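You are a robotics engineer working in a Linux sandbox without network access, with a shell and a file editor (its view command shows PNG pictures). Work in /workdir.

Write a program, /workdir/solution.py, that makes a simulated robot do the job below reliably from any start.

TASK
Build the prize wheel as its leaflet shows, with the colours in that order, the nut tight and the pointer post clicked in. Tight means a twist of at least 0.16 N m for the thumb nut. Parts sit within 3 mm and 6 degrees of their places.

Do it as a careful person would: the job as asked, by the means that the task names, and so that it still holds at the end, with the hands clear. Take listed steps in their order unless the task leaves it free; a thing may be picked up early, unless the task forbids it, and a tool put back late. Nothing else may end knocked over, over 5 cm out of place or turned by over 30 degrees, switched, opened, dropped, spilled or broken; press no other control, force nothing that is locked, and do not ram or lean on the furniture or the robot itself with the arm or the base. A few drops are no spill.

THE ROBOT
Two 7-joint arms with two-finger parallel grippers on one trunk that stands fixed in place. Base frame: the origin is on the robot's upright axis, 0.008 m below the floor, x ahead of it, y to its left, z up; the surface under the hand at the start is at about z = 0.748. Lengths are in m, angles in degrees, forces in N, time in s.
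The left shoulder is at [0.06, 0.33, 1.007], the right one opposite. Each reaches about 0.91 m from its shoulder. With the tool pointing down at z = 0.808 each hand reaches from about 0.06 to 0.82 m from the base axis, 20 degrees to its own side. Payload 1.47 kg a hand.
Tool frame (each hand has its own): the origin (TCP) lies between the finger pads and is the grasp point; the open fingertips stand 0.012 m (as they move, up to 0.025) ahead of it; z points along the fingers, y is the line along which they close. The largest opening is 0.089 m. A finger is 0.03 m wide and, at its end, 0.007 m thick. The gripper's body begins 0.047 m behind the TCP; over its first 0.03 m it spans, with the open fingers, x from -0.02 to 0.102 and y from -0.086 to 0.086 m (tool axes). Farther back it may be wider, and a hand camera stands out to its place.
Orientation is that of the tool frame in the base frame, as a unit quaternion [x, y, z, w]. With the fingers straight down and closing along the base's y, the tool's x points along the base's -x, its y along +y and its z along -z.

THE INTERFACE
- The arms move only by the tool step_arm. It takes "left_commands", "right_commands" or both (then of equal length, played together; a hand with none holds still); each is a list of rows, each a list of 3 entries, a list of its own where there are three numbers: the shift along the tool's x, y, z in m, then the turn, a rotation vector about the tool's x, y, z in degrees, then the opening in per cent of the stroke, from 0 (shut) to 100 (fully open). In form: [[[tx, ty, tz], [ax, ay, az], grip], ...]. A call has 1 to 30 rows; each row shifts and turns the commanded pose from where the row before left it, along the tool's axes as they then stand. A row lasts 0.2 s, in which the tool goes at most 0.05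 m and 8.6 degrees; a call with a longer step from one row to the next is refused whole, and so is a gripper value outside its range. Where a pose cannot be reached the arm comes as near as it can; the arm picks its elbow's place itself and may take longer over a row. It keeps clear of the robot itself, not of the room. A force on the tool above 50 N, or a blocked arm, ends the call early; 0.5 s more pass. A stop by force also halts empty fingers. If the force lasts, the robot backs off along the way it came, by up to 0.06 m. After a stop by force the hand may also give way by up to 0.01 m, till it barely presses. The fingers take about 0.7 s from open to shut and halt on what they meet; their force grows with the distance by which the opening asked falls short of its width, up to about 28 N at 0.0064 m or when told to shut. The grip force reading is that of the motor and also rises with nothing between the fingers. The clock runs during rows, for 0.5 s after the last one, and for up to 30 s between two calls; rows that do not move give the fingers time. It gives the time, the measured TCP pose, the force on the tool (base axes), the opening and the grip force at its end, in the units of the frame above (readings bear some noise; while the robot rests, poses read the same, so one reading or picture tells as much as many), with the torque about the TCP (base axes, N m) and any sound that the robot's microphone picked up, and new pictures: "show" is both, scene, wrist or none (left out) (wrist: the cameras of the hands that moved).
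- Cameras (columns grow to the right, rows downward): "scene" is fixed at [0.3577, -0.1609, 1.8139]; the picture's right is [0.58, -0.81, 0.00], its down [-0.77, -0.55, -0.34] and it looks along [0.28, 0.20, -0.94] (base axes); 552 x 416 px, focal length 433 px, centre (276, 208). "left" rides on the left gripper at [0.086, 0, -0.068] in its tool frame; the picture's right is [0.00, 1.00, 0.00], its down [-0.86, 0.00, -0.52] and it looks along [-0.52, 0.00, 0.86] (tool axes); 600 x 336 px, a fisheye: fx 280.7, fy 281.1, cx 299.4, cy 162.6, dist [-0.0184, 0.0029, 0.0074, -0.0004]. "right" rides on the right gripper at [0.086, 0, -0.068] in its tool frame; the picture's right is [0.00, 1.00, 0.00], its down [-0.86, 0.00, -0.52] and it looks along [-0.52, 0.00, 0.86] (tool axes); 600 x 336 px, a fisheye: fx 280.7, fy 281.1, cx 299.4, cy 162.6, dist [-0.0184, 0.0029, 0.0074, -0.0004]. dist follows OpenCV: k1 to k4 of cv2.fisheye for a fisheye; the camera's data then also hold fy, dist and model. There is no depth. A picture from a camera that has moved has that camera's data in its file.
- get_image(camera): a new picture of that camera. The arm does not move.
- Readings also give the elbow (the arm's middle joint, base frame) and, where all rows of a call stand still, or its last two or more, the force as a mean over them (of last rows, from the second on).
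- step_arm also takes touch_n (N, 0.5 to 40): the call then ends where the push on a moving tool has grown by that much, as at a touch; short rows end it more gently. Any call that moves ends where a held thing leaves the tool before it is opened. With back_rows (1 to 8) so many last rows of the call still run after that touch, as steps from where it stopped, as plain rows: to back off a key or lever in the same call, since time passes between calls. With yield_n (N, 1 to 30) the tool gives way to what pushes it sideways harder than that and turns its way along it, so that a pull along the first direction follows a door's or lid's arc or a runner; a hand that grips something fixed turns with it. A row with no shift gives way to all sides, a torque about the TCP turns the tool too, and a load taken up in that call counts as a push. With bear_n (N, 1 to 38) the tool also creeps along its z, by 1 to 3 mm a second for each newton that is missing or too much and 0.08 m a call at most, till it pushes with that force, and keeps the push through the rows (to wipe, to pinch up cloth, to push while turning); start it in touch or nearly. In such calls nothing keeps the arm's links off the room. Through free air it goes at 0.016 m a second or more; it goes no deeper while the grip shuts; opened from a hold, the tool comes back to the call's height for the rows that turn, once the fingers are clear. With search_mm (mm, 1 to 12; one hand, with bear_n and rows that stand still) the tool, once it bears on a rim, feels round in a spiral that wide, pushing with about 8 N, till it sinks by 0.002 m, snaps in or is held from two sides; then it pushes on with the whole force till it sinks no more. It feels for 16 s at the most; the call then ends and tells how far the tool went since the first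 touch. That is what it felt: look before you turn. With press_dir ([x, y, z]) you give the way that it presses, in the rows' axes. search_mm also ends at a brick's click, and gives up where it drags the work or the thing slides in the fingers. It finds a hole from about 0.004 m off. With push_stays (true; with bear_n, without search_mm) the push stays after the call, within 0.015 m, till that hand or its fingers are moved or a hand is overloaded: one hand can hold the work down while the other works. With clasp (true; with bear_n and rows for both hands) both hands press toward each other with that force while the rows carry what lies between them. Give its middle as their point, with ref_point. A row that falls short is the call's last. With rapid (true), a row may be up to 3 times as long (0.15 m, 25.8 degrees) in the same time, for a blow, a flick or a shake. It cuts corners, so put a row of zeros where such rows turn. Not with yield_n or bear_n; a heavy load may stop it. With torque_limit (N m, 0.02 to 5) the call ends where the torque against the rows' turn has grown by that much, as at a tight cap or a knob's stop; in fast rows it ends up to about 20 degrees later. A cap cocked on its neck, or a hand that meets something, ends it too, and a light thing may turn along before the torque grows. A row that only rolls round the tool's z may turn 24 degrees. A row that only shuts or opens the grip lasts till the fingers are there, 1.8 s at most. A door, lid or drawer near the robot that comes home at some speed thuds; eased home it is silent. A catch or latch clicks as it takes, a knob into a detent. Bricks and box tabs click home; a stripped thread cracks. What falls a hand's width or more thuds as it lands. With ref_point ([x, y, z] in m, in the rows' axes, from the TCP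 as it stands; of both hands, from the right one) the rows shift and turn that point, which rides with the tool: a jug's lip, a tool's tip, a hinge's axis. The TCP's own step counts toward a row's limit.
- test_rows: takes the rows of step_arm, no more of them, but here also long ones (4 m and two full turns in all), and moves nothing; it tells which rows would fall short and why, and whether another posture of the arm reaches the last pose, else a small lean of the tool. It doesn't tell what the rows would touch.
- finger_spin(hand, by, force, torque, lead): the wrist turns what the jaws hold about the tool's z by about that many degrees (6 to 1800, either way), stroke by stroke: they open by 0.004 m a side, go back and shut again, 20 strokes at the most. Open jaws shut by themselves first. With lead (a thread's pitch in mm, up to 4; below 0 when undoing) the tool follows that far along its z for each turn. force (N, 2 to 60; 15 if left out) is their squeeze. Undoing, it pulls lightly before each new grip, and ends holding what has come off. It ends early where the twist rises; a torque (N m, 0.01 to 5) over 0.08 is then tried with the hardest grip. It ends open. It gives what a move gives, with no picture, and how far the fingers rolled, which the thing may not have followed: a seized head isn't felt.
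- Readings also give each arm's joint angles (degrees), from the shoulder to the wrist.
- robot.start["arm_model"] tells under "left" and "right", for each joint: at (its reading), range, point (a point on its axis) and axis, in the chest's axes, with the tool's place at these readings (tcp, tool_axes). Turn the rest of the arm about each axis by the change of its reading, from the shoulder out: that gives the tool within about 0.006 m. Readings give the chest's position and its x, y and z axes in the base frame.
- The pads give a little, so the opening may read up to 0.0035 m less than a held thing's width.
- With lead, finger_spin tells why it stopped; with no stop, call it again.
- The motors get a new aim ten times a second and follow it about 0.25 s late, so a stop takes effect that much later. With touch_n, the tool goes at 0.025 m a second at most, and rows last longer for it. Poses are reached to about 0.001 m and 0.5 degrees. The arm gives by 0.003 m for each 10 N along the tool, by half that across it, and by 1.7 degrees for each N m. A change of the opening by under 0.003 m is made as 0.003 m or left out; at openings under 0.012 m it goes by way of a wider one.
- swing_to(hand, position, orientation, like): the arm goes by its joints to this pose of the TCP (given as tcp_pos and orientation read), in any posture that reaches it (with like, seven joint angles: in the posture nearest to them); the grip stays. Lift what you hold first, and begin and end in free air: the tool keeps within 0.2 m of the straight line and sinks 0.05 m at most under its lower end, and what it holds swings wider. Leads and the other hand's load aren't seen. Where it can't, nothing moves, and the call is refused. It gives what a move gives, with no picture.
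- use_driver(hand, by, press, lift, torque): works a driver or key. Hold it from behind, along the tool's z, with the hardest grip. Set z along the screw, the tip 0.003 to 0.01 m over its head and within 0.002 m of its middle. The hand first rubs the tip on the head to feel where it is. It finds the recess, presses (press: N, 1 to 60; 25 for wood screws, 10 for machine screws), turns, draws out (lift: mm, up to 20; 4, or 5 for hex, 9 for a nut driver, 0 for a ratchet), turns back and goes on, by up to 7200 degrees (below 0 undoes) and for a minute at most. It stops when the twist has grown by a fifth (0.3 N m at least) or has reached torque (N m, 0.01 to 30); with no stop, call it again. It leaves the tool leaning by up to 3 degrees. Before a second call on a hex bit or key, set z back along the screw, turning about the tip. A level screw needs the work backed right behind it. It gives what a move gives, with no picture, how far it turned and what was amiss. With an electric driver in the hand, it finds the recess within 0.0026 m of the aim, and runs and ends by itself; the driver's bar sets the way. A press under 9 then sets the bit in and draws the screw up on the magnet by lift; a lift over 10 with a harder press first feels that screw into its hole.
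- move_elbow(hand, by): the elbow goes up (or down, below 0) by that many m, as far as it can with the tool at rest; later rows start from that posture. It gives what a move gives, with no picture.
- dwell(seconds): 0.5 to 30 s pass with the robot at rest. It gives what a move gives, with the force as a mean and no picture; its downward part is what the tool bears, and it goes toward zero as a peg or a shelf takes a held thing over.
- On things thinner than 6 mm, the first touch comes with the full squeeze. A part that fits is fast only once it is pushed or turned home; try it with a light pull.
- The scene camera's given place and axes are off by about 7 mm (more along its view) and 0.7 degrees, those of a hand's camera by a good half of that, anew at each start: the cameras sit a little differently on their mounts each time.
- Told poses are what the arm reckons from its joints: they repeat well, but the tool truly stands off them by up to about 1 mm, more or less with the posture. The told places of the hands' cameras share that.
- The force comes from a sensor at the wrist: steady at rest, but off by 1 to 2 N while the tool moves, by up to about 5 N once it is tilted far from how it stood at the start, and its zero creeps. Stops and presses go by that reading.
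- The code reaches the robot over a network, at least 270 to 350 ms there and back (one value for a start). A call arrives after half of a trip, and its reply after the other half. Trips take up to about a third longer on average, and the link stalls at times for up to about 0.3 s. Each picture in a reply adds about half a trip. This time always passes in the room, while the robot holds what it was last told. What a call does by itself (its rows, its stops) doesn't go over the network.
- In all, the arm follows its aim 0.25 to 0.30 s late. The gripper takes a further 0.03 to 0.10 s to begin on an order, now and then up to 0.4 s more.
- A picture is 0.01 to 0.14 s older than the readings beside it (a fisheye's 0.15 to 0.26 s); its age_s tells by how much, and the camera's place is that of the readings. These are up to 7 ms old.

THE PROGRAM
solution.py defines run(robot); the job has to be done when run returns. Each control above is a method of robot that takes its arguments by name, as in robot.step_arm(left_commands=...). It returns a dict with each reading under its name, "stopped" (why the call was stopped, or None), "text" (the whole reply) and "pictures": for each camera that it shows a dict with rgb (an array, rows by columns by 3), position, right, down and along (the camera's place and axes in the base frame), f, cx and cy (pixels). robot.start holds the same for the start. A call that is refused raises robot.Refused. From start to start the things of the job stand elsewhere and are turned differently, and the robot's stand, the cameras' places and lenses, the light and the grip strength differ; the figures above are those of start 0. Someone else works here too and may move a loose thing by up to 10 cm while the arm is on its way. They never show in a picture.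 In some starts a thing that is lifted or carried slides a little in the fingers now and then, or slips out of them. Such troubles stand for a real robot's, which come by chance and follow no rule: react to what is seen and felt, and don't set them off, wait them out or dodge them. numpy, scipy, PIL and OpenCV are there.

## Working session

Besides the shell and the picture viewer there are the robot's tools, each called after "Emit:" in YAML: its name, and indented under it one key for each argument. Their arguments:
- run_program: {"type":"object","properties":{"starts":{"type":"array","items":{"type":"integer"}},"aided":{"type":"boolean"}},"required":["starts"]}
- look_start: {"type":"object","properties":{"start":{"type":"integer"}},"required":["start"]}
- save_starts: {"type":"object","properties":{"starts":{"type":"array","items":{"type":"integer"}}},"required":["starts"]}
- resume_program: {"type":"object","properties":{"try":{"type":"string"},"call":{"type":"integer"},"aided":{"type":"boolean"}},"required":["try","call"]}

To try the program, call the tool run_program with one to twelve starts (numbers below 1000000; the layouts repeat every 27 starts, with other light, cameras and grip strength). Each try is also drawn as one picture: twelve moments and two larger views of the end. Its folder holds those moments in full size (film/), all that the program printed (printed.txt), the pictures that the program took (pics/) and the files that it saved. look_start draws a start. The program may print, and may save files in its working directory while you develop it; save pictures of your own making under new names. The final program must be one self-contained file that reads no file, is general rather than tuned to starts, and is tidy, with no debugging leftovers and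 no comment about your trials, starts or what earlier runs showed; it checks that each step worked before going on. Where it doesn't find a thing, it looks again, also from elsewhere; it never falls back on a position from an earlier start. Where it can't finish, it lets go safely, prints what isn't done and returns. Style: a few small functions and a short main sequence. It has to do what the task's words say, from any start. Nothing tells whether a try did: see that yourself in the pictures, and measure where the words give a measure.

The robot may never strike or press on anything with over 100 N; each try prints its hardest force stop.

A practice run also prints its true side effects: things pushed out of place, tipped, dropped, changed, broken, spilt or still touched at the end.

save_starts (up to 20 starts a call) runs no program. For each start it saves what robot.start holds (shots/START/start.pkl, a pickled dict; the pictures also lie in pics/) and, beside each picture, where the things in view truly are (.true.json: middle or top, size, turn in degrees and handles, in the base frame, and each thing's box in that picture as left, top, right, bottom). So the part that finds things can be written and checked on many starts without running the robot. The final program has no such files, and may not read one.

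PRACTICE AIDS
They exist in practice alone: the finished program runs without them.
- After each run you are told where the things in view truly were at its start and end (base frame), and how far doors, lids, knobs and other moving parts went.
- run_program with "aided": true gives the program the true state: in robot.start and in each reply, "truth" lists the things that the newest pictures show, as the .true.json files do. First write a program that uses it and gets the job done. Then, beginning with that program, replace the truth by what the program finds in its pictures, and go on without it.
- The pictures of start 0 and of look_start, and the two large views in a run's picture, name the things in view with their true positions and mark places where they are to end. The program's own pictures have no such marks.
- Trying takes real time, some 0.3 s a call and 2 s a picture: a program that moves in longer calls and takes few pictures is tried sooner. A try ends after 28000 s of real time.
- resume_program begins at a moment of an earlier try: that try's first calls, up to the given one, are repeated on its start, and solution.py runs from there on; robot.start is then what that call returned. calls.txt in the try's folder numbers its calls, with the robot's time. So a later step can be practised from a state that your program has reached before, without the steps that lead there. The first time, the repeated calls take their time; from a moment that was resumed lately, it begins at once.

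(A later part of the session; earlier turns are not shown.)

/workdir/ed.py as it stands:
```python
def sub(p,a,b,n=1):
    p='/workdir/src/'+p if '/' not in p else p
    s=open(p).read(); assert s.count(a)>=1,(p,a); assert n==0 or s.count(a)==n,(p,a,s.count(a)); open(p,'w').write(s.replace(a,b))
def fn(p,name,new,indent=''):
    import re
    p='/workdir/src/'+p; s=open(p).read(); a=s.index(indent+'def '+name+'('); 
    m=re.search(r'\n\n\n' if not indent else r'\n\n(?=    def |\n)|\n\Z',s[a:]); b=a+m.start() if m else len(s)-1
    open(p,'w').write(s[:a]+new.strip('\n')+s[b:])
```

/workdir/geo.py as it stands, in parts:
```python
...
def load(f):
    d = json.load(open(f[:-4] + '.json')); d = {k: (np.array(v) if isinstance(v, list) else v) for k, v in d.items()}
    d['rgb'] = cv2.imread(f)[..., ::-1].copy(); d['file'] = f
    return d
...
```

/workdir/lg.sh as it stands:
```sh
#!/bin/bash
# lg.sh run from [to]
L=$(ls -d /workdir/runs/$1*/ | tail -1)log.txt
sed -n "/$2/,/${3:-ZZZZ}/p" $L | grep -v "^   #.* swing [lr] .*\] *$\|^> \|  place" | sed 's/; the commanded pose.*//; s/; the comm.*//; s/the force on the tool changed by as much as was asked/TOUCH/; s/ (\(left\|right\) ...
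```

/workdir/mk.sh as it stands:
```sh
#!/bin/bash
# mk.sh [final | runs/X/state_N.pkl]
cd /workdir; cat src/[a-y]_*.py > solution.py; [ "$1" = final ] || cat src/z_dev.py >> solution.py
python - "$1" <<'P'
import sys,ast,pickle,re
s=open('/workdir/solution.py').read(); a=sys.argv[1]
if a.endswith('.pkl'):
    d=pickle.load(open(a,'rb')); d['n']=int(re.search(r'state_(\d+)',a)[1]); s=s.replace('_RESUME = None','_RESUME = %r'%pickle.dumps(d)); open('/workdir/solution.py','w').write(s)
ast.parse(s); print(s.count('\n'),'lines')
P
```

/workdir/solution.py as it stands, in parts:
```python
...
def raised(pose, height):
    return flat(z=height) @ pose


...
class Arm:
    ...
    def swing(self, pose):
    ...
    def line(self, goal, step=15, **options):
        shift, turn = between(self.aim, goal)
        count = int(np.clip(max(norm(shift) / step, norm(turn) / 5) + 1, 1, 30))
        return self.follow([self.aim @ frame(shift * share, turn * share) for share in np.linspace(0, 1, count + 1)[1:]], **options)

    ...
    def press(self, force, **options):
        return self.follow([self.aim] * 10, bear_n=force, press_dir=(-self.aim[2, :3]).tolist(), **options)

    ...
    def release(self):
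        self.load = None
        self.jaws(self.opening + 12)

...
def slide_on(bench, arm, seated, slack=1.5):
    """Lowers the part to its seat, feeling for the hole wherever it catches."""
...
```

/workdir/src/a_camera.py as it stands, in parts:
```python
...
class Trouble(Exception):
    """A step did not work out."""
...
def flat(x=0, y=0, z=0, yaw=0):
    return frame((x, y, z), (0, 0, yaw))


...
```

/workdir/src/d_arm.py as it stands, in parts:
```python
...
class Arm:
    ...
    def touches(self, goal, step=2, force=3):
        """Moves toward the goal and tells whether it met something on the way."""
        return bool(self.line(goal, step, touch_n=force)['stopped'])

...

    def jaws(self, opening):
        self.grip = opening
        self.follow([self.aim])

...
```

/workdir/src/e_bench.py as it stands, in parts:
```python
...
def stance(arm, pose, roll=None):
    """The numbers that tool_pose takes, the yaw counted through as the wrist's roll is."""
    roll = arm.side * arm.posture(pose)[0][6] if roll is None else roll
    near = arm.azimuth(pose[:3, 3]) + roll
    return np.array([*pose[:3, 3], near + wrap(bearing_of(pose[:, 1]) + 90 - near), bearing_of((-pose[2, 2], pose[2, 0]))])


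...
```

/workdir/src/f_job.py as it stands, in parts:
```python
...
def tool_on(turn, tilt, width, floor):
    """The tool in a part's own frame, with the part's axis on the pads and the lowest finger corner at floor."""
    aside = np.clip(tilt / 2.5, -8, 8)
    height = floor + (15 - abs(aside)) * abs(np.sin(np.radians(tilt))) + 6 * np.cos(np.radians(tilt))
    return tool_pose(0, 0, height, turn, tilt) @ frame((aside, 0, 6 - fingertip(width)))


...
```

Emit:
resume_program:
  try: "015_start2"
  call: 373
  aided: true

```text
start 2: the program ran to its end; ended at 907 s after 17 calls; force stops 0; side effects: none; picture: runs/017_start2/film.png
truly, at the start (base frame, m): spindle foot middle [0.662, -0.101, 0.782], turned -92.0 degrees; thrust bearing middle [0.771, 0.002, 0.752], turned 87.0 degrees; ribbed disc middle [0.515, -0.326, 0.761], turned 104.0 degrees; red prize wedge middle [0.674, 0.18, 0.76], turned -77.0 degrees; yellow prize wedge middle [0.459, -0.083, 0.76], turned -73.0 degrees; blue prize wedge middle [0.519, 0.082, 0.76], turned -105.0 degrees; green prize wedge middle [0.694, 0.342, 0.76], turned 166.0 degrees; red prize wedge middle [0.64, 0.078, 0.76], turned -97.0 degrees; yellow prize wedge middle [0.399, 0.209, 0.76], turned -145.0 degrees; blue prize wedge middle [0.891, 0.237, 0.76], turned -18.0 degrees; green prize wedge middle [0.563, 0.184, 0.76], turned -9.0 degrees; hub cover middle [0.786, 0.067, 0.756], turned 89.0 degrees; red pointer middle [0.748, -0.393, 0.755], turned 74.0 degrees; thumb nut middle [0.607, 0.296, 0.755], turned 160.0 degrees; pointer post middle [0.762, -0.215, 0.786], turned -92.0 degrees; yellow plug middle [0.453, 0.564, 0.754], turned 178.0 degrees
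truly, at the end (base frame, m): spindle foot middle [0.662, -0.102, 0.782], turned -93.0 degrees; ribbed disc middle [0.631, -0.1, 0.787], turned 90.0 degrees; red prize wedge middle [0.571, -0.1, 0.791], turned 90.0 degrees; yellow prize wedge middle [0.674, -0.057, 0.791], turned -45.0 degrees; blue prize wedge middle [0.631, -0.039, 0.791], turned 1.0 degrees; green prize wedge middle [0.673, -0.142, 0.791], turned -135.0 degrees; red prize wedge middle [0.691, -0.1, 0.791], turned -90.0 degrees; yellow prize wedge middle [0.588, -0.143, 0.791], turned 135.0 degrees; blue prize wedge middle [0.631, -0.161, 0.791], turned 180.0 degrees; green prize wedge middle [0.587, -0.057, 0.791], turned 45.0 degrees; hub cover middle [0.631, -0.1, 0.795], turned 89.0 degrees; red pointer middle [0.748, -0.393, 0.755], turned 74.0 degrees; thumb nut middle [0.631, -0.1, 0.813], turned -69.0 degrees; pointer post middle [0.758, -0.107, 0.79], turned -94.0 degrees; prize wheel leaflet middle [0.921, -0.082, 0.88], turned -92.0 degrees; blue plug middle [0.406, 0.497, 0.753], turned 178.0 degrees
# 385 ['heard: snap']
['time_s: 900.4', 'right_tcp_pos: [0.7581, -0.1044, 0.8033]', 'right_orientation: [0.995, -0.028, 0.092, 0.002]', 'right_ft_force: [-3.1, -1.8, 30.0]', 'right_wrist_torque: [0.0, 0.12, 0.06]', 'right_grip_width: 0.018', 'right_grasp_force: 28.0', 'right_joint angles: [19.6, 58.0, -1.4, 58.9, -3.4, 53.3, 24.0]', 'right_elbow: [0.321, -0.2381, 1.1178]', "right joints allow a turn about the tool's z of: [170.0, -210.0]", 'heard: snap']
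[ 758.  -104.5  803.3]
[ 750.8 -104.5  777.6]
[ 750.7 -104.6  777.6]
[ 750.8 -107.9  808.2]
```

```bash
cd /workdir && ./mk.sh runs/015_start2/state_373.pkl && cat >> solution.py <<'E'
def click_in(bench, arm, seated):
    slide_on(bench, arm, seated, 12)
    r = arm.press(20, yield_n=1.5)
    arm.swing(arm.pose)
    r = arm.press(32, yield_n=1.5)
    arm.swing(arm.pose)
    arm.release()
    arm.line(raised(arm.aim, 3)); print(arm.pose[:3,3])
    arm.line(raised(arm.aim, 30)); print(arm.pose[:3,3])
    raise SystemExit
E
```

```text
1085 lines
```

Emit:
resume_program:
  try: "015_start2"
  call: 373
  aided: true

```text
start 2: the program ran to its end; ended at 912 s after 18 calls; force stops 0; side effects: none; picture: runs/018_start2/film.png
truly, at the start (base frame, m): spindle foot middle [0.662, -0.101, 0.782], turned -92.0 degrees; thrust bearing middle [0.771, 0.002, 0.752], turned 87.0 degrees; ribbed disc middle [0.515, -0.326, 0.761], turned 104.0 degrees; red prize wedge middle [0.674, 0.18, 0.76], turned -77.0 degrees; yellow prize wedge middle [0.459, -0.083, 0.76], turned -73.0 degrees; blue prize wedge middle [0.519, 0.082, 0.76], turned -105.0 degrees; green prize wedge middle [0.694, 0.342, 0.76], turned 166.0 degrees; red prize wedge middle [0.64, 0.078, 0.76], turned -97.0 degrees; yellow prize wedge middle [0.399, 0.209, 0.76], turned -145.0 degrees; blue prize wedge middle [0.891, 0.237, 0.76], turned -18.0 degrees; green prize wedge middle [0.563, 0.184, 0.76], turned -9.0 degrees; hub cover middle [0.786, 0.067, 0.756], turned 89.0 degrees; red pointer middle [0.748, -0.393, 0.755], turned 74.0 degrees; thumb nut middle [0.607, 0.296, 0.755], turned 160.0 degrees; pointer post middle [0.762, -0.215, 0.786], turned -92.0 degrees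; yellow plug middle [0.453, 0.564, 0.754], turned 178.0 degrees
truly, at the end (base frame, m): spindle foot middle [0.662, -0.101, 0.782], turned -92.0 degrees; ribbed disc middle [0.632, -0.099, 0.787], turned 91.0 degrees; red prize wedge middle [0.572, -0.101, 0.791], turned 91.0 degrees; yellow prize wedge middle [0.674, -0.056, 0.791], turned -44.0 degrees; blue prize wedge middle [0.631, -0.038, 0.791], turned 1.0 degrees; green prize wedge middle [0.675, -0.141, 0.791], turned -134.0 degrees; red prize wedge middle [0.693, -0.098, 0.791], turned -89.0 degrees; yellow prize wedge middle [0.589, -0.143, 0.791], turned 136.0 degrees; blue prize wedge middle [0.633, -0.16, 0.791], turned -179.0 degrees; green prize wedge middle [0.588, -0.057, 0.791], turned 45.0 degrees; hub cover middle [0.632, -0.1, 0.795], turned 90.0 degrees; red pointer middle [0.748, -0.393, 0.755], turned 74.0 degrees; thumb nut middle [0.632, -0.099, 0.813], turned -68.0 degrees; pointer post middle [0.759, -0.105, 0.79], turned -93.0 degrees; prize wheel leaflet middle [0.921, -0.082, 0.88], turned -92.0 degrees; blue plug middle [0.406, 0.497, 0.753], turned 178.0 degrees
# 387 ['heard: snap']
[ 758.8 -104.7  816.8]
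[ 758.6 -104.9  846. ]
```

```bash
cd /workdir && grep -A12 "# 382 " runs/018*/log.txt | cut -c1-220
```

```text
   # 382 888.9 step_ r 3  [ 758.8 -104.2  834.7] F [0.4, -0.4, -0.7] Tz 0.0 w 18.0  
> slide_on right
   # 383 890.8 step_ r 11 {'touch_n': 3} [ 759.1 -104.8  829.2] F [0.1, -0.8, -0.1] Tz 0.01 w 18.0  ["stopped in row 5 (right hand): the force on the tool changed by as much as was asked; the commanded pose now lies on t
   # 384 900.3 step_ r 10 {'bear_n': 4, 'search_mm': 3} [ 758.8 -105.5  815.9] F [0.5, -0.7, 0.3] Tz 0.0 w 18.0  ['the right tool went since the first touch: [-0.0002, -0.0004, -0.0132]', 'stopped in row 10 (right hand):
   # 385 903.2 step_ r 10 {'bear_n': 20, 'yield_n': 1.5} [ 758.9 -105.4  815.6] F [-1.3, -1.0, 19.6] Tz 0.02 w 18.0  
   # 386 904.2 swing r   [ 758.9 -105.3  815.8] F [0.2, -0.6, 0.3] Tz 0.0 w 18.0 [19 56 -1 58 -2 54 23] 
   # 387 907.1 step_ r 10 {'bear_n': 32, 'yield_n': 1.5} [ 758.7 -104.7  813.5] F [0.3, -0.5, 29.0] Tz 0.02 w 18.0  ['heard: snap']
   # 388 908.2 swing r   [ 758.7 -104.6  813.4] F [0.9, -0.3, 0.1] Tz 0.0 w 18.0 [19 56 -1 60 -3 52 23] 
   # 389 909.5 step_ r 1  [ 758.7 -104.7  813.3] F [0.5, -0.3, -0.4] Tz -0.01 w 29.9  
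   # 390 910.5 step_ r 1  [ 758.8 -104.7  816.8] F [0.4, -0.3, -0.4] Tz 0.0 w 29.9  
   # 391 912.0 step_ r 3  [ 758.6 -104.9  846. ] F [0.4, -0.4, -0.6] Tz 0.0 w 29.9  
```

```bash
cd /workdir && cat > e1.py <<'E'
from ed import *
sub('d_arm.py','''    def jaws(self, opening):''','''    def clicks(self, force):
        """Presses down, giving way sideways, and tells whether a click was heard. The swing takes the push off again."""
        text = self.press(force, yield_n=1.5)['text']
        self.swing(self.pose)
        return 'snap' in text or 'click' in text

    def jaws(self, opening):''')
fn('f_job.py','click_in','''
def click_in(bench, arm, seated):
    """Presses the post home. Where the fingers slide along it instead, they press on the shoulders beside its tenon."""
    slide_on(bench, arm, seated, 12)
    tenon = flat(*arm.load.pose[:3, 3]) @ tool_on(*stance(arm, arm.pose)[3:], 9.3, 56)
    if arm.clicks(20) or arm.clicks(32):
        return
    arm.release()
    arm.line(raised(tenon, 8))
    arm.jaws(13)
    arm.touches(raised(tenon, -15))
    clicked = arm.clicks(38) or arm.clicks(38)
    arm.jaws(30)
    if not clicked:
        raise Trouble('the post did not click')
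''')
E
grep -c "def clicks" src/d_arm.py || python e1.py; ./mk.sh
```

```text
0
1090 lines
```

Emit:
run_program:
  starts: [0,1,3,4,5,6,7,8]
  aided: true

```text
start 0: the program ran to its end; ended at 902 s after 368 calls; force stops 0; side effects: none; picture: runs/019_start0/film.png
truly, at the start (base frame, m): spindle foot middle [0.64, -0.068, 0.783], turned -93.0 degrees; thrust bearing middle [0.664, 0.139, 0.753], turned -163.0 degrees; ribbed disc middle [0.433, -0.308, 0.762], turned -92.0 degrees; red prize wedge middle [0.547, 0.088, 0.761], turned -103.0 degrees; yellow prize wedge middle [0.376, 0.072, 0.761], turned -106.0 degrees; blue prize wedge middle [0.449, 0.213, 0.761], turned 175.0 degrees; green prize wedge middle [0.766, 0.387, 0.761], turned 53.0 degrees; red prize wedge middle [0.877, 0.259, 0.761], turned 175.0 degrees; yellow prize wedge middle [0.566, 0.288, 0.761], turned 85.0 degrees; blue prize wedge middle [0.691, 0.262, 0.761], turned -111.0 degrees; green prize wedge middle [0.388, 0.347, 0.761], turned 73.0 degrees; hub cover middle [0.743, 0.061, 0.757], turned -18.0 degrees; red pointer middle [0.728, -0.359, 0.756], turned -22.0 degrees; thumb nut middle [0.666, 0.067, 0.756], turned 179.0 degrees; pointer post middle [0.739, -0.183, 0.787], turned -93.0 degrees
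truly, at the end (base frame, m): spindle foot middle [0.64, -0.068, 0.783], turned -93.0 degrees; ribbed disc middle [0.609, -0.066, 0.788], turned -94.0 degrees; red prize wedge middle [0.669, -0.071, 0.792], turned -94.0 degrees; yellow prize wedge middle [0.655, -0.027, 0.792], turned -49.0 degrees; blue prize wedge middle [0.614, -0.005, 0.792], turned -4.0 degrees; green prize wedge middle [0.569, -0.02, 0.792], turned 41.0 degrees; red prize wedge middle [0.549, -0.062, 0.792], turned 86.0 degrees; yellow prize wedge middle [0.563, -0.107, 0.792], turned 131.0 degrees; blue prize wedge middle [0.604, -0.128, 0.792], turned 176.0 degrees; green prize wedge middle [0.649, -0.112, 0.792], turned -139.0 degrees; hub cover middle [0.609, -0.066, 0.796], turned -59.0 degrees; red pointer middle [0.715, -0.072, 0.82], turned -93.0 degrees; thumb nut middle [0.609, -0.066, 0.814], turned 19.0 degrees; pointer post middle [0.736, -0.072, 0.791], turned -93.0 degrees; blue plug middle [0.387, 0.532, 0.754], turned 177.0 degrees; red plug middle [0.475, 0.532, 0.755], turned 177.0 degrees
# 341 ['heard: snap']
calls 368 cpu 73

start 1: the program ran to its end; ended at 980 s after 400 calls; force stops 0; side effects: none; picture: runs/019_start1/film.png
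truly, at the start (base frame, m): spindle foot middle [0.665, -0.13, 0.775], turned -90.0 degrees; thrust bearing middle [0.777, -0.001, 0.745], turned -116.0 degrees; ribbed disc middle [0.601, -0.361, 0.753], turned -84.0 degrees; red prize wedge middle [0.678, 0.1, 0.752], turned 90.0 degrees; yellow prize wedge middle [0.612, 0.285, 0.752], turned -178.0 degrees; blue prize wedge middle [0.512, 0.012, 0.752], turned -102.0 degrees; green prize wedge middle [0.724, 0.276, 0.752], turned 96.0 degrees; red prize wedge middle [0.644, 0.013, 0.752], turned -99.0 degrees; yellow prize wedge middle [0.393, 0.28, 0.752], turned -96.0 degrees; blue prize wedge middle [0.574, 0.171, 0.752], turned -76.0 degrees; green prize wedge middle [0.428, 0.122, 0.752], turned -65.0 degrees; hub cover middle [0.771, 0.147, 0.749], turned -26.0 degrees; red pointer middle [0.758, -0.417, 0.748], turned -160.0 degrees; thumb nut middle [0.85, 0.174, 0.748], turned 71.0 degrees; pointer post middle [0.771, -0.239, 0.778], turned -90.0 degrees; blue plug middle [0.38, 0.455, 0.746], turned -180.0 degrees
truly, at the end (base frame, m): spindle foot middle [0.665, -0.13, 0.775], turned -90.0 degrees; ribbed disc middle [0.635, -0.13, 0.779], turned -85.0 degrees; red prize wedge middle [0.575, -0.135, 0.783], turned 94.0 degrees; yellow prize wedge middle [0.675, -0.083, 0.783], turned -41.0 degrees; blue prize wedge middle [0.63, -0.069, 0.783], turned 5.0 degrees; green prize wedge middle [0.682, -0.169, 0.783], turned -130.0 degrees; red prize wedge middle [0.695, -0.125, 0.783], turned -85.0 degrees; yellow prize wedge middle [0.596, -0.176, 0.783], turned 140.0 degrees; blue prize wedge middle [0.64, -0.191, 0.783], turned -175.0 degrees; green prize wedge middle [0.588, -0.091, 0.783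], turned 50.0 degrees; hub cover middle [0.635, -0.13, 0.788], turned -22.0 degrees; red pointer middle [0.741, -0.13, 0.812], turned -89.0 degrees; thumb nut middle [0.635, -0.13, 0.806], turned -133.0 degrees; pointer post middle [0.762, -0.129, 0.782], turned -90.0 degrees; blue plug middle [0.38, 0.455, 0.746], turned -180.0 degrees; yellow plug middle [0.424, 0.523, 0.747], turned -180.0 degrees
# 373 ['heard: snap']
calls 400 cpu 74

start 3: the program ran to its end; ended at 1069 s after 426 calls; force stops 0; side effects: none; picture: runs/019_start3/film.png
truly, at the start (base frame, m): spindle foot middle [0.67, 0.035, 0.77], turned -91.0 degrees; thrust bearing middle [0.766, 0.226, 0.74], turned -169.0 degrees; ribbed disc middle [0.54, -0.216, 0.749], turned -169.0 degrees; red prize wedge middle [0.684, 0.282, 0.748], turned 92.0 degrees; yellow prize wedge middle [0.44, 0.324, 0.748], turned 164.0 degrees; blue prize wedge middle [0.382, 0.107, 0.748], turned -98.0 degrees; green prize wedge middle [0.882, 0.267, 0.748], turned 129.0 degrees; red prize wedge middle [0.638, 0.174, 0.748], turned -93.0 degrees; yellow prize wedge middle [0.525, 0.487, 0.748], turned 57.0 degrees; blue prize wedge middle [0.736, 0.394, 0.748], turned 103.0 degrees; green prize wedge middle [0.525, 0.209, 0.748], turned 76.0 degrees; hub cover middle [0.494, 0.1, 0.744], turned 178.0 degrees; red pointer middle [0.703, -0.228, 0.743], turned -159.0 degrees; thumb nut middle [0.556, 0.332, 0.743], turned -33.0 degrees; pointer post middle [0.773, -0.076, 0.774], turned -91.0 degrees
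truly, at the end (base frame, m): spindle foot middle [0.664, 0.03, 0.77], turned -89.0 degrees; ribbed disc middle [0.634, 0.029, 0.775], turned 159.0 degrees; red prize wedge middle [0.578, 0.004, 0.779], turned 115.0 degrees; yellow prize wedge middle [0.656, 0.086, 0.779], turned -21.0 degrees; blue prize wedge middle [0.608, 0.085, 0.779], turned 24.0 degrees; green prize wedge middle [0.689, -0.016, 0.786], turned -122.0 degrees; red prize wedge middle [0.7, 0.026, 0.784], turned -75.0 degrees; yellow prize wedge middle [0.612, -0.028, 0.779], turned 159.0 degrees; blue prize wedge middle [0.659, -0.026, 0.779], turned -156.0 degrees; green prize wedge middle [0.577, 0.051, 0.779], turned 69.0 degrees; hub cover middle [0.634, 0.029, 0.783], turned 172.0 degrees; red pointer middle [0.74, 0.032, 0.807], turned -90.0 degrees; thumb nut middle [0.633, 0.029, 0.801], turned 89.0 degrees; pointer post middle [0.76, 0.032, 0.778], turned -89.0 degrees; blue plug middle [0.396, 0.625, 0.741], turned 179.0 degrees; red plug middle [0.484, 0.629, 0.742], turned 179.0 degrees
# 99 trouble in pick disc - the fingers missed the disc
Trying again: the fingers missed the disc
the red wedge is not in its seat
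the green wedge is not in its seat
Trying again: the cover does not go on
# 398 ['heard: snap']
calls 426 cpu 77

start 4: the program ran to its end; ended at 927 s after 372 calls; force stops 0; side effects: none; picture: runs/019_start4/film.png
truly, at the start (base frame, m): spindle foot middle [0.674, -0.187, 0.772], turned -95.0 degrees; thrust bearing middle [0.759, -0.055, 0.742], turned 99.0 degrees; ribbed disc middle [0.482, -0.409, 0.75], turned -96.0 degrees; red prize wedge middle [0.696, 0.033, 0.749], turned 93.0 degrees; yellow prize wedge middle [0.505, 0.079, 0.749], turned -94.0 degrees; blue prize wedge middle [0.588, -0.03, 0.749], turned -95.0 degrees; green prize wedge middle [0.718, 0.228, 0.749], turned 148.0 degrees; red prize wedge middle [0.467, -0.177, 0.749], turned -101.0 degrees; yellow prize wedge middle [0.515, 0.237, 0.749], turned 71.0 degrees; blue prize wedge middle [0.715, 0.12, 0.749], turned -95.0 degrees; green prize wedge middle [0.594, 0.05, 0.749], turned 85.0 degrees; hub cover middle [0.878, 0.132, 0.746], turned 17.0 degrees; red pointer middle [0.697, -0.366, 0.745], turned 5.0 degrees; thumb nut middle [0.675, -0.052, 0.745], turned -74.0 degrees; pointer post middle [0.769, -0.306, 0.775], turned -95.0 degrees; red plug middle [0.53, 0.418, 0.743], turned 175.0 degrees
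truly, at the end (base frame, m): spindle foot middle [0.674, -0.188, 0.772], turned -95.0 degrees; ribbed disc middle [0.644, -0.185, 0.776], turned -93.0 degrees; red prize wedge middle [0.584, -0.182, 0.78], turned 87.0 degrees; yellow prize wedge middle [0.689, -0.144, 0.78], turned -48.0 degrees; blue prize wedge middle [0.647, -0.125, 0.78], turned -3.0 degrees; green prize wedge middle [0.686, -0.231, 0.78], turned -138.0 degrees; red prize wedge middle [0.704, -0.188, 0.78], turned -93.0 degrees; yellow prize wedge middle [0.599, -0.225, 0.78], turned 132.0 degrees; blue prize wedge middle [0.641, -0.245, 0.78], turned 177.0 degrees; green prize wedge middle [0.603, -0.139, 0.78], turned 42.0 degrees; hub cover middle [0.643, -0.185, 0.785], turned 13.0 degrees; red pointer middle [0.697, -0.366, 0.745], turned 5.0 degrees; thumb nut middle [0.644, -0.185, 0.803], turned 10.0 degrees; pointer post middle [0.769, -0.306, 0.775], turned -95.0 degrees; lane divider middle [0.615, -0.595, 0.769], turned -95.0 degrees; lane divider middle [0.611, -0.638, 0.769], turned -95.0 degrees
# 307 trouble in screw_on right - the nut is not tight
Trying again: the nut is not tight
# 368 trouble in locate nut - the left arm cannot go there: it found no way there; nothing moved
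Trying again: the left arm cannot go there: it found no way there; nothing moved
# 371 trouble in locate nut - the left arm cannot go there: it found no way there; nothing moved
Trying again: the left arm cannot go there: it found no way there; nothing moved
# 372 trouble in locate nut - the left arm cannot go there: it found no way there; nothing moved
Trying again: the left arm cannot go there: it found no way there; nothing moved
# 372 trouble in assemble nut disc - the nut is not in its seat
Not done: the nut is not in its seat
calls 372 cpu 90

start 5: the program ran to its end; ended at 977 s after 388 calls; force stops 0; side effects: none; picture: runs/019_start5/film.png
truly, at the start (base frame, m): spindle foot middle [0.615, -0.015, 0.776], turned -90.0 degrees; thrust bearing middle [0.728, 0.092, 0.746], turned 80.0 degrees; ribbed disc middle [0.553, -0.233, 0.754], turned -2.0 degrees; red prize wedge middle [0.63, 0.215, 0.753], turned 90.0 degrees; yellow prize wedge middle [0.397, 0.129, 0.753], turned 163.0 degrees; blue prize wedge middle [0.516, 0.449, 0.753], turned 160.0 degrees; green prize wedge middle [0.646, 0.397, 0.753], turned 89.0 degrees; red prize wedge middle [0.649, 0.128, 0.753], turned -91.0 degrees; yellow prize wedge middle [0.533, 0.337, 0.753], turned -177.0 degrees; blue prize wedge middle [0.63, 0.295, 0.753], turned -90.0 degrees; green prize wedge middle [0.521, 0.16, 0.753], turned 64.0 degrees; hub cover middle [0.729, 0.212, 0.75], turned 84.0 degrees; red pointer middle [0.718, -0.221, 0.749], turned -7.0 degrees; thumb nut middle [0.778, 0.293, 0.749], turned 70.0 degrees; pointer post middle [0.72, -0.125, 0.779], turned -90.0 degrees; prize wheel leaflet middle [0.87, 0.005, 0.873], turned -90.0 degrees
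truly, at the end (base frame, m): spindle foot middle [0.615, -0.015, 0.776], turned -90.0 degrees; ribbed disc middle [0.584, -0.015, 0.78], turned 0.0 degrees; red prize wedge middle [0.524, -0.015, 0.784], turned 90.0 degrees; yellow prize wedge middle [0.628, 0.029, 0.784], turned -45.0 degrees; blue prize wedge middle [0.585, -0.076, 0.784], turned -179.0 degrees; green prize wedge middle [0.628, -0.058, 0.784], turned -134.0 degrees; red prize wedge middle [0.645, -0.014, 0.784], turned -90.0 degrees; yellow prize wedge middle [0.542, -0.058, 0.784], turned 135.0 degrees; blue prize wedge middle [0.584, 0.047, 0.784], turned 0.0 degrees; green prize wedge middle [0.541, 0.028, 0.784], turned 45.0 degrees; hub cover middle [0.584, -0.015, 0.789], turned 84.0 degrees; red pointer middle [0.718, -0.221, 0.749], turned -7.0 degrees; thumb nut middle [0.585, -0.015, 0.807], turned -144.0 degrees; pointer post middle [0.72, -0.125, 0.779], turned -90.0 degrees; lane divider middle [0.589, -0.512, 0.773], turned -90.0 degrees; lane divider middle [0.589, -0.469, 0.773], turned -90.0 degrees
# 329 trouble in screw_on left - the nut is not tight
Trying again: the nut is not tight
# 388 trouble in seek nut - the nut is nowhere to be seen
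Trying again: the nut is nowhere to be seen
 recent call last):
  File "solution.py", line 1087, in run
    try: _run(_Robot(robot))
         ~~~~^^^^^^^^^^^^^^^
  File "solution.py", line 976, in run
    build(bench)
    ~~~~~^^^^^^^
  File "solution.py", line 968, in build
    assemble(bench, bench.nut, bench.disc, flat(z=31.5), SPINDLE_TOP - 57.5, screw_on)
    ~~~~~~~~^^^^^^^^^^^^^^^^^^^^^^^^^^^^^^^^^^^^^^^^^^^^^^^^^^^^^^^^^^^^^^^^^^^^^^^^^^
  File "solution.py", line 1053, in g
    try: r = f(*a, **k)
             ~^^^^^^^^^
  File "solution.py", line 954, in assemble
    thing.pose = flat(*thing.pose[:2, 3], bench.top, yaw_of(thing.pose))
                       ~~~~~~~~~~^^^^^^^
TypeError: 'NoneType' object is not subscriptable

calls 388 cpu 94

start 6: the program ran to its end; ended at 1016 s after 428 calls; force stops 0; side effects: none; picture: runs/019_start6/film.png
truly, at the start (base frame, m): spindle foot middle [0.672, -0.053, 0.766], turned -84.0 degrees; thrust bearing middle [0.77, 0.231, 0.736], turned -84.0 degrees; ribbed disc middle [0.594, -0.31, 0.744], turned 164.0 degrees; red prize wedge middle [0.663, 0.177, 0.743], turned 96.0 degrees; yellow prize wedge middle [0.81, 0.359, 0.743], turned 24.0 degrees; blue prize wedge middle [0.41, 0.262, 0.743], turned -56.0 degrees; green prize wedge middle [0.648, 0.391, 0.743], turned 47.0 degrees; red prize wedge middle [0.671, 0.091, 0.743], turned -77.0 degrees; yellow prize wedge middle [0.533, 0.317, 0.743], turned -13.0 degrees; blue prize wedge middle [0.659, 0.272, 0.743], turned -98.0 degrees; green prize wedge middle [0.461, -0.002, 0.743], turned -140.0 degrees; hub cover middle [0.756, 0.14, 0.74], turned 98.0 degrees; red pointer middle [0.818, -0.287, 0.739], turned -157.0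 degrees; thumb nut middle [0.552, 0.062, 0.739], turned 51.0 degrees; pointer post middle [0.786, -0.152, 0.769], turned -84.0 degrees
truly, at the end (base frame, m): spindle foot middle [0.671, -0.053, 0.766], turned -84.0 degrees; ribbed disc middle [0.641, -0.056, 0.77], turned -169.0 degrees; red prize wedge middle [0.581, -0.068, 0.774], turned 101.0 degrees; yellow prize wedge middle [0.607, -0.107, 0.774], turned 146.0 degrees; blue prize wedge middle [0.652, -0.117, 0.774], turned -169.0 degrees; green prize wedge middle [0.692, -0.091, 0.774], turned -124.0 degrees; red prize wedge middle [0.702, -0.045, 0.774], turned -79.0 degrees; yellow prize wedge middle [0.675, -0.006, 0.774], turned -34.0 degrees; blue prize wedge middle [0.629, 0.004, 0.774], turned 11.0 degrees; green prize wedge middle [0.591, -0.022, 0.774], turned 56.0 degrees; hub cover middle [0.64, -0.056, 0.779], turned 110.0 degrees; red pointer middle [0.747, -0.045, 0.803], turned -83.0 degrees; thumb nut middle [0.641, -0.056, 0.797], turned -121.0 degrees; pointer post middle [0.767, -0.043, 0.774], turned -84.0 degrees; blue plug middle [0.333, 0.502, 0.737], turned -174.0 degrees; red plug middle [0.421, 0.516, 0.737], turned -174.0 degrees
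# 101 trouble in pick disc - the fingers missed the disc
Trying again: the fingers missed the disc
# 386 ['heard: snap']
calls 428 cpu 77

start 7: the program ran to its end; ended at 1060 s after 407 calls; force stops 0; side effects: none; picture: runs/019_start7/film.png
truly, at the start (base frame, m): spindle foot middle [0.506, -0.007, 0.769], turned 93.0 degrees; thrust bearing middle [0.761, 0.139, 0.739], turned 72.0 degrees; ribbed disc middle [0.478, -0.268, 0.747], turned 26.0 degrees; red prize wedge middle [0.656, 0.23, 0.746], turned 94.0 degrees; yellow prize wedge middle [0.513, 0.318, 0.746], turned -63.0 degrees; blue prize wedge middle [0.562, 0.14, 0.746], turned -91.0 degrees; green prize wedge middle [0.75, 0.377, 0.746], turned 80.0 degrees; red prize wedge middle [0.67, 0.137, 0.746], turned -83.0 degrees; yellow prize wedge middle [0.534, 0.434, 0.746], turned -159.0 degrees; blue prize wedge middle [0.652, 0.31, 0.746], turned -86.0 degrees; green prize wedge middle [0.543, 0.223, 0.746], turned 94.0 degrees; hub cover middle [0.643, 0.399, 0.743], turned 70.0 degrees; red pointer middle [0.92, -0.217, 0.742], turned 140.0 degrees; thumb nut middle [0.677, 0.04, 0.742], turned 122.0 degrees; pointer post middle [0.768, -0.103, 0.772], turned -86.0 degrees
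truly, at the end (base frame, m): spindle foot middle [0.506, -0.007, 0.769], turned 93.0 degrees; ribbed disc middle [0.536, -0.005, 0.773], turned 51.0 degrees; red prize wedge middle [0.597, 0.001, 0.777], turned -84.0 degrees; yellow prize wedge middle [0.498, -0.052, 0.777], turned 141.0 degrees; blue prize wedge middle [0.543, -0.065, 0.777], turned -174.0 degrees; green prize wedge middle [0.489, 0.032, 0.777], turned 51.0 degrees; red prize wedge middle [0.475, -0.012, 0.777], turned 97.0 degrees; yellow prize wedge middle [0.575, 0.043, 0.777], turned -39.0 degrees; blue prize wedge middle [0.53, 0.055, 0.777], turned 7.0 degrees; green prize wedge middle [0.584, -0.043, 0.777], turned -129.0 degrees; hub cover middle [0.536, -0.005, 0.782], turned 77.0 degrees; red pointer middle [0.43, -0.012, 0.806], turned 93.0 degrees; thumb nut middle [0.536, -0.005, 0.8], turned -108.0 degrees; pointer post middle [0.41, -0.013, 0.776], turned -87.0 degrees; blue plug middle [0.338, 0.567, 0.74], turned -176.0 degrees; red plug middle [0.426, 0.577, 0.74], turned -176.0 degrees
# 149 trouble in pick yellow wedge - the fingers missed the yellow wedge
Trying again: the fingers missed the yellow wedge
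the red wedge is not in its seat
the yellow wedge is not in its seat
# 351 ['heard: snap']
Trying again: the pointer does not go on
calls 407 cpu 76

start 8: the program ran to its end; ended at 1024 s after 422 calls; force stops 0; side effects: none; picture: runs/019_start8/film.png
truly, at the start (base frame, m): spindle foot middle [0.634, -0.121, 0.779], turned -91.0 degrees; thrust bearing middle [0.442, -0.035, 0.749], turned 121.0 degrees; ribbed disc middle [0.455, -0.344, 0.757], turned 82.0 degrees; red prize wedge middle [0.362, 0.08, 0.756], turned -73.0 degrees; yellow prize wedge middle [0.54, 0.19, 0.756], turned -91.0 degrees; blue prize wedge middle [0.64, 0.168, 0.756], turned 96.0 degrees; green prize wedge middle [0.655, 0.268, 0.756], turned 89.0 degrees; red prize wedge middle [0.641, 0.066, 0.756], turned -78.0 degrees; yellow prize wedge middle [0.544, 0.285, 0.756], turned 82.0 degrees; blue prize wedge middle [0.835, 0.293, 0.756], turned 87.0 degrees; green prize wedge middle [0.519, 0.084, 0.756], turned 52.0 degrees; hub cover middle [0.737, 0.092, 0.753], turned 95.0 degrees; red pointer middle [0.703, -0.341, 0.752], turned -127.0 degrees; thumb nut middle [0.786, 0.207, 0.752], turned 136.0 degrees; pointer post middle [0.737, -0.233, 0.782], turned -91.0 degrees; red plug middle [0.451, 0.473, 0.75], turned 179.0 degrees
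truly, at the end (base frame, m): spindle foot middle [0.634, -0.121, 0.779], turned -91.0 degrees; ribbed disc middle [0.604, -0.121, 0.783], turned 90.0 degrees; red prize wedge middle [0.543, -0.122, 0.787], turned 90.0 degrees; yellow prize wedge middle [0.646, -0.078, 0.787], turned -45.0 degrees; blue prize wedge middle [0.603, -0.06, 0.787], turned 0.0 degrees; green prize wedge middle [0.647, -0.164, 0.787], turned -135.0 degrees; red prize wedge middle [0.665, -0.12, 0.787], turned -90.0 degrees; yellow prize wedge middle [0.561, -0.164, 0.787], turned 135.0 degrees; blue prize wedge middle [0.604, -0.182, 0.787], turned -180.0 degrees; green prize wedge middle [0.56, -0.078, 0.787], turned 45.0 degrees; hub cover middle [0.603, -0.121, 0.792], turned 95.0 degrees; red pointer middle [0.703, -0.341, 0.752], turned -127.0 degrees; thumb nut middle [0.604, -0.121, 0.81], turned -86.0 degrees; pointer post middle [0.737, -0.233, 0.782], turned -91.0 degrees; lane divider middle [0.602, -0.532, 0.776], turned -91.0 degrees; lane divider middle [0.601, -0.575, 0.776], turned -91.0 degrees
# 90 trouble in pick disc - the fingers missed the disc
Trying again: the fingers missed the disc
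# 366 trouble in screw_on right - the nut is not tight
Trying again: the nut is not tight
# 422 trouble in seek nut - the nut is nowhere to be seen
Trying again: the nut is nowhere to be seen
 recent call last):
  File "solution.py", line 1087, in run
    try: _run(_Robot(robot))
         ~~~~^^^^^^^^^^^^^^^
  File "solution.py", line 976, in run
    build(bench)
    ~~~~~^^^^^^^
  File "solution.py", line 968, in build
    assemble(bench, bench.nut, bench.disc, flat(z=31.5), SPINDLE_TOP - 57.5, screw_on)
    ~~~~~~~~^^^^^^^^^^^^^^^^^^^^^^^^^^^^^^^^^^^^^^^^^^^^^^^^^^^^^^^^^^^^^^^^^^^^^^^^^^
  File "solution.py", line 1053, in g
    try: r = f(*a, **k)
             ~^^^^^^^^^
  File "solution.py", line 954, in assemble
    thing.pose = flat(*thing.pose[:2, 3], bench.top, yaw_of(thing.pose))
                       ~~~~~~~~~~^^^^^^^
TypeError: 'NoneType' object is not subscriptable

calls 422 cpu 97
```

```bash
cd /workdir && sed -i 's#runs/$1\*/ #runs/$1/ #' lg.sh && for s in 0 1 3 4 5 6 7 8; do echo == $s; grep -h "finge " runs/019_start$s/log.txt | sed 's/{.*}//' | cut -c1-260; done; grep -h "feel_table" runs/019_start4/log.txt; W=170 ./lg.sh 019_start4 "> screw_on" "TROUBLE"
```

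```text
== 0
   # 315 708.9 finge l   [610.4 -66.6 835.2] F [0.2, 0.1, -0.8] Tz 0.0 w 44.7  ['fingers rolled: 930.0', 'strokes: 6']
   # 316 768.8 finge l   [609.4 -65.9 830.7] F [0.4, 0.1, -0.8] Tz 0.0 w 44.3  ['fingers rolled: 900.0', 'strokes: 6']
   # 317 790.2 finge l   [609.4 -66.  830.9] F [0.4, 0.5, -0.8] Tz -0.01 w 44.7  ['fingers rolled: 31.0', 'strokes: 2', 'stopped: the twist at the wrist rose to the torque asked for']
== 1
   # 354 807.5 finge r   [ 634.4 -129.7  830.4] F [-0.2, 0.1, -0.4] Tz -0.01 w 42.0  ['fingers rolled: 940.0', 'strokes: 6']
   # 355 868.3 finge r   [ 634.6 -129.8  827.4] F [-0.2, 0.0, -0.4] Tz -0.01 w 42.0  ['fingers rolled: 900.0', 'strokes: 6']
   # 356 890.9 finge r   [ 635.2 -129.7  827.6] F [-0.3, 0.2, -0.3] Tz 0.0 w 42.0  ['fingers rolled: 44.0', 'strokes: 2', 'stopped: the twist at the wrist rose to the torque asked for']
== 3
   # 374 892.9 finge l   [634.2  29.9 824. ] F [-0.2, -0.4, -0.8] Tz 0.02 w 42.8  ['fingers rolled: 940.0', 'strokes: 6']
   # 375 953.6 finge l   [634.2  29.1 820.7] F [-0.3, -0.3, -0.8] Tz 0.02 w 41.5  ['fingers rolled: 900.0', 'strokes: 6']
   # 376 975.3 finge l   [633.9  29.  820. ] F [-0.2, -0.2, -0.8] Tz 0.02 w 42.5  ['fingers rolled: 30.0', 'strokes: 2', 'stopped: the twist at the wrist rose to the torque asked for']
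== 4
   # 305 715.8 finge r   [ 643.6 -185.   828.3] F [-0.5, 0.3, -0.4] Tz 0.0 w 42.9  ['fingers rolled: 940.0', 'strokes: 6']
   # 306 777.9 finge r   [ 643.5 -185.   826.7] F [-0.5, 0.2, -0.5] Tz -0.01 w 42.1  ['fingers rolled: 900.0', 'strokes: 6']
   # 307 799.0 finge r   [ 643.5 -184.9  826.8] F [-0.6, 0.3, -0.4] Tz -0.01 w 42.1  ['fingers rolled: 20.0', 'strokes: 2', 'stopped: the twist at the wrist rose to the torque asked for']
== 5
   # 327 773.4 finge l   [584.6 -15.6 830.9] F [-0.1, -0.1, 0.5] Tz -0.02 w 43.9  ['fingers rolled: 940.0', 'strokes: 6']
   # 328 834.4 finge l   [584.2 -14.9 830. ] F [-0.5, 0.0, 0.5] Tz -0.03 w 42.1  ['fingers rolled: 900.0', 'strokes: 6']
   # 329 857.4 finge l   [584.  -15.2 831. ] F [-0.5, -0.1, 0.6] Tz -0.02 w 42.1  ['fingers rolled: 44.0', 'strokes: 2', 'stopped: the twist at the wrist rose to the torque asked for']
== 6
   # 369 824.8 finge r   [639.5 -56.6 819.9] F [-0.5, -0.5, -0.4] Tz 0.03 w 42.0  ['fingers rolled: 940.0', 'strokes: 6']
   # 370 886.8 finge r   [640.1 -56.8 816.3] F [-0.6, -0.1, -0.5] Tz 0.03 w 42.0  ['fingers rolled: 890.0', 'strokes: 6']
   # 371 909.9 finge r   [639.5 -57.1 815.3] F [-0.7, 0.1, -0.5] Tz 0.03 w 42.0  ['fingers rolled: 45.0', 'strokes: 2', 'stopped: the twist at the wrist rose to the torque asked for']
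== 7
   # 326 754.3 finge l   [535.7  -3.9 823.6] F [0.7, -0.2, 0.2] Tz -0.01 w 44.7  ['fingers rolled: 950.0', 'strokes: 6']
   # 327 815.3 finge l   [536.   -3.9 821.8] F [0.7, 0.1, 0.0] Tz -0.01 w 44.5  ['fingers rolled: 900.0', 'strokes: 6']
   # 328 836.9 finge l   [535.9  -3.  822.1] F [0.8, 0.0, -0.1] Tz -0.01 w 44.0  ['fingers rolled: 21.0', 'strokes: 2', 'stopped: the twist at the wrist rose to the torque asked for']
== 8
   # 364 829.5 finge r   [ 603.9 -121.5  834.9] F [0.0, 0.6, 1.0] Tz -0.02 w 42.1  ['fingers rolled: 950.0', 'strokes: 6']
   # 365 890.6 finge r   [ 605.  -121.   833.5] F [-0.1, 0.7, 0.8] Tz -0.01 w 42.1  ['fingers rolled: 900.0', 'strokes: 6']
   # 366 911.1 finge r   [ 604.7 -121.7  832.9] F [0.0, 0.9, 0.6] Tz -0.01 w 42.1  ['fingers rolled: 21.0', 'strokes: 2', 'stopped: the twist at the wrist rose to the torque asked for']
> feel_table right
< feel_table right 737.8090916605299
> feel_table left
< feel_table left 737.2065685740561
# 297 637.1 r 1 [ 643.6 -184.3 850.9] F [-0.4, 0.2, -0.5] Tz -0.01 w 29.2 
# 300 644.4 r 12 touch_n: 3 [ 644. -185.3 831.5] F [-0.2, 0.4, 0.0] Tz -0.01 w 28.9 [row 12: TOUCH
# 301 648.1 r 14 bear_n: 4, torque_limit: 0.2 [ 643.8 -185. 831. ] F [-4.4, -1.1, 5.2] Tz 0.03 w 28.9 
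# 302 651.8 r 14 bear_n: 4, torque_limit: 0.2 [ 644. -184.9 830.5] F [-4.6, 0.9, 4.0] Tz 0.03 w 28.4 
# 303 653.3 r 6 touch_n: 3 [ 644. -184.9 830.5] F [-0.9, 0.3, -0.1] Tz 0.01 w 28.4 [row 3: TOUCH
# 304 654.7 r 1 [ 644.7 -185.8 830.3] F [-0.6, 0.3, -0.3] Tz -0.01 w 40.5 
# 305 715.8 finge r by: 1080, lead: 1.25, torque: 0.22 [ 643.6 -185. 828.3] F [-0.5, 0.3, -0.4] Tz 0.0 w 42.9 [fingers rolled: 940.0, strokes: 6]
# 306 777.9 finge r by: 1080, lead: 1.25, torque: 0.22 [ 643.5 -185. 826.7] F [-0.5, 0.2, -0.5] Tz -0.01 w 42.1 [fingers rolled: 900.0, strokes: 6]
# 307 799.0 finge r by: 1080, lead: 1.25, torque: 0.22 [ 643.5 -184.9 826.8] F [-0.6, 0.3, -0.4] Tz -0.01 w 42.1 [fingers rolled: 20.0, strokes: 2, stopped: the twist at 
! TROUBLE screw_on right the nut is not tight
```

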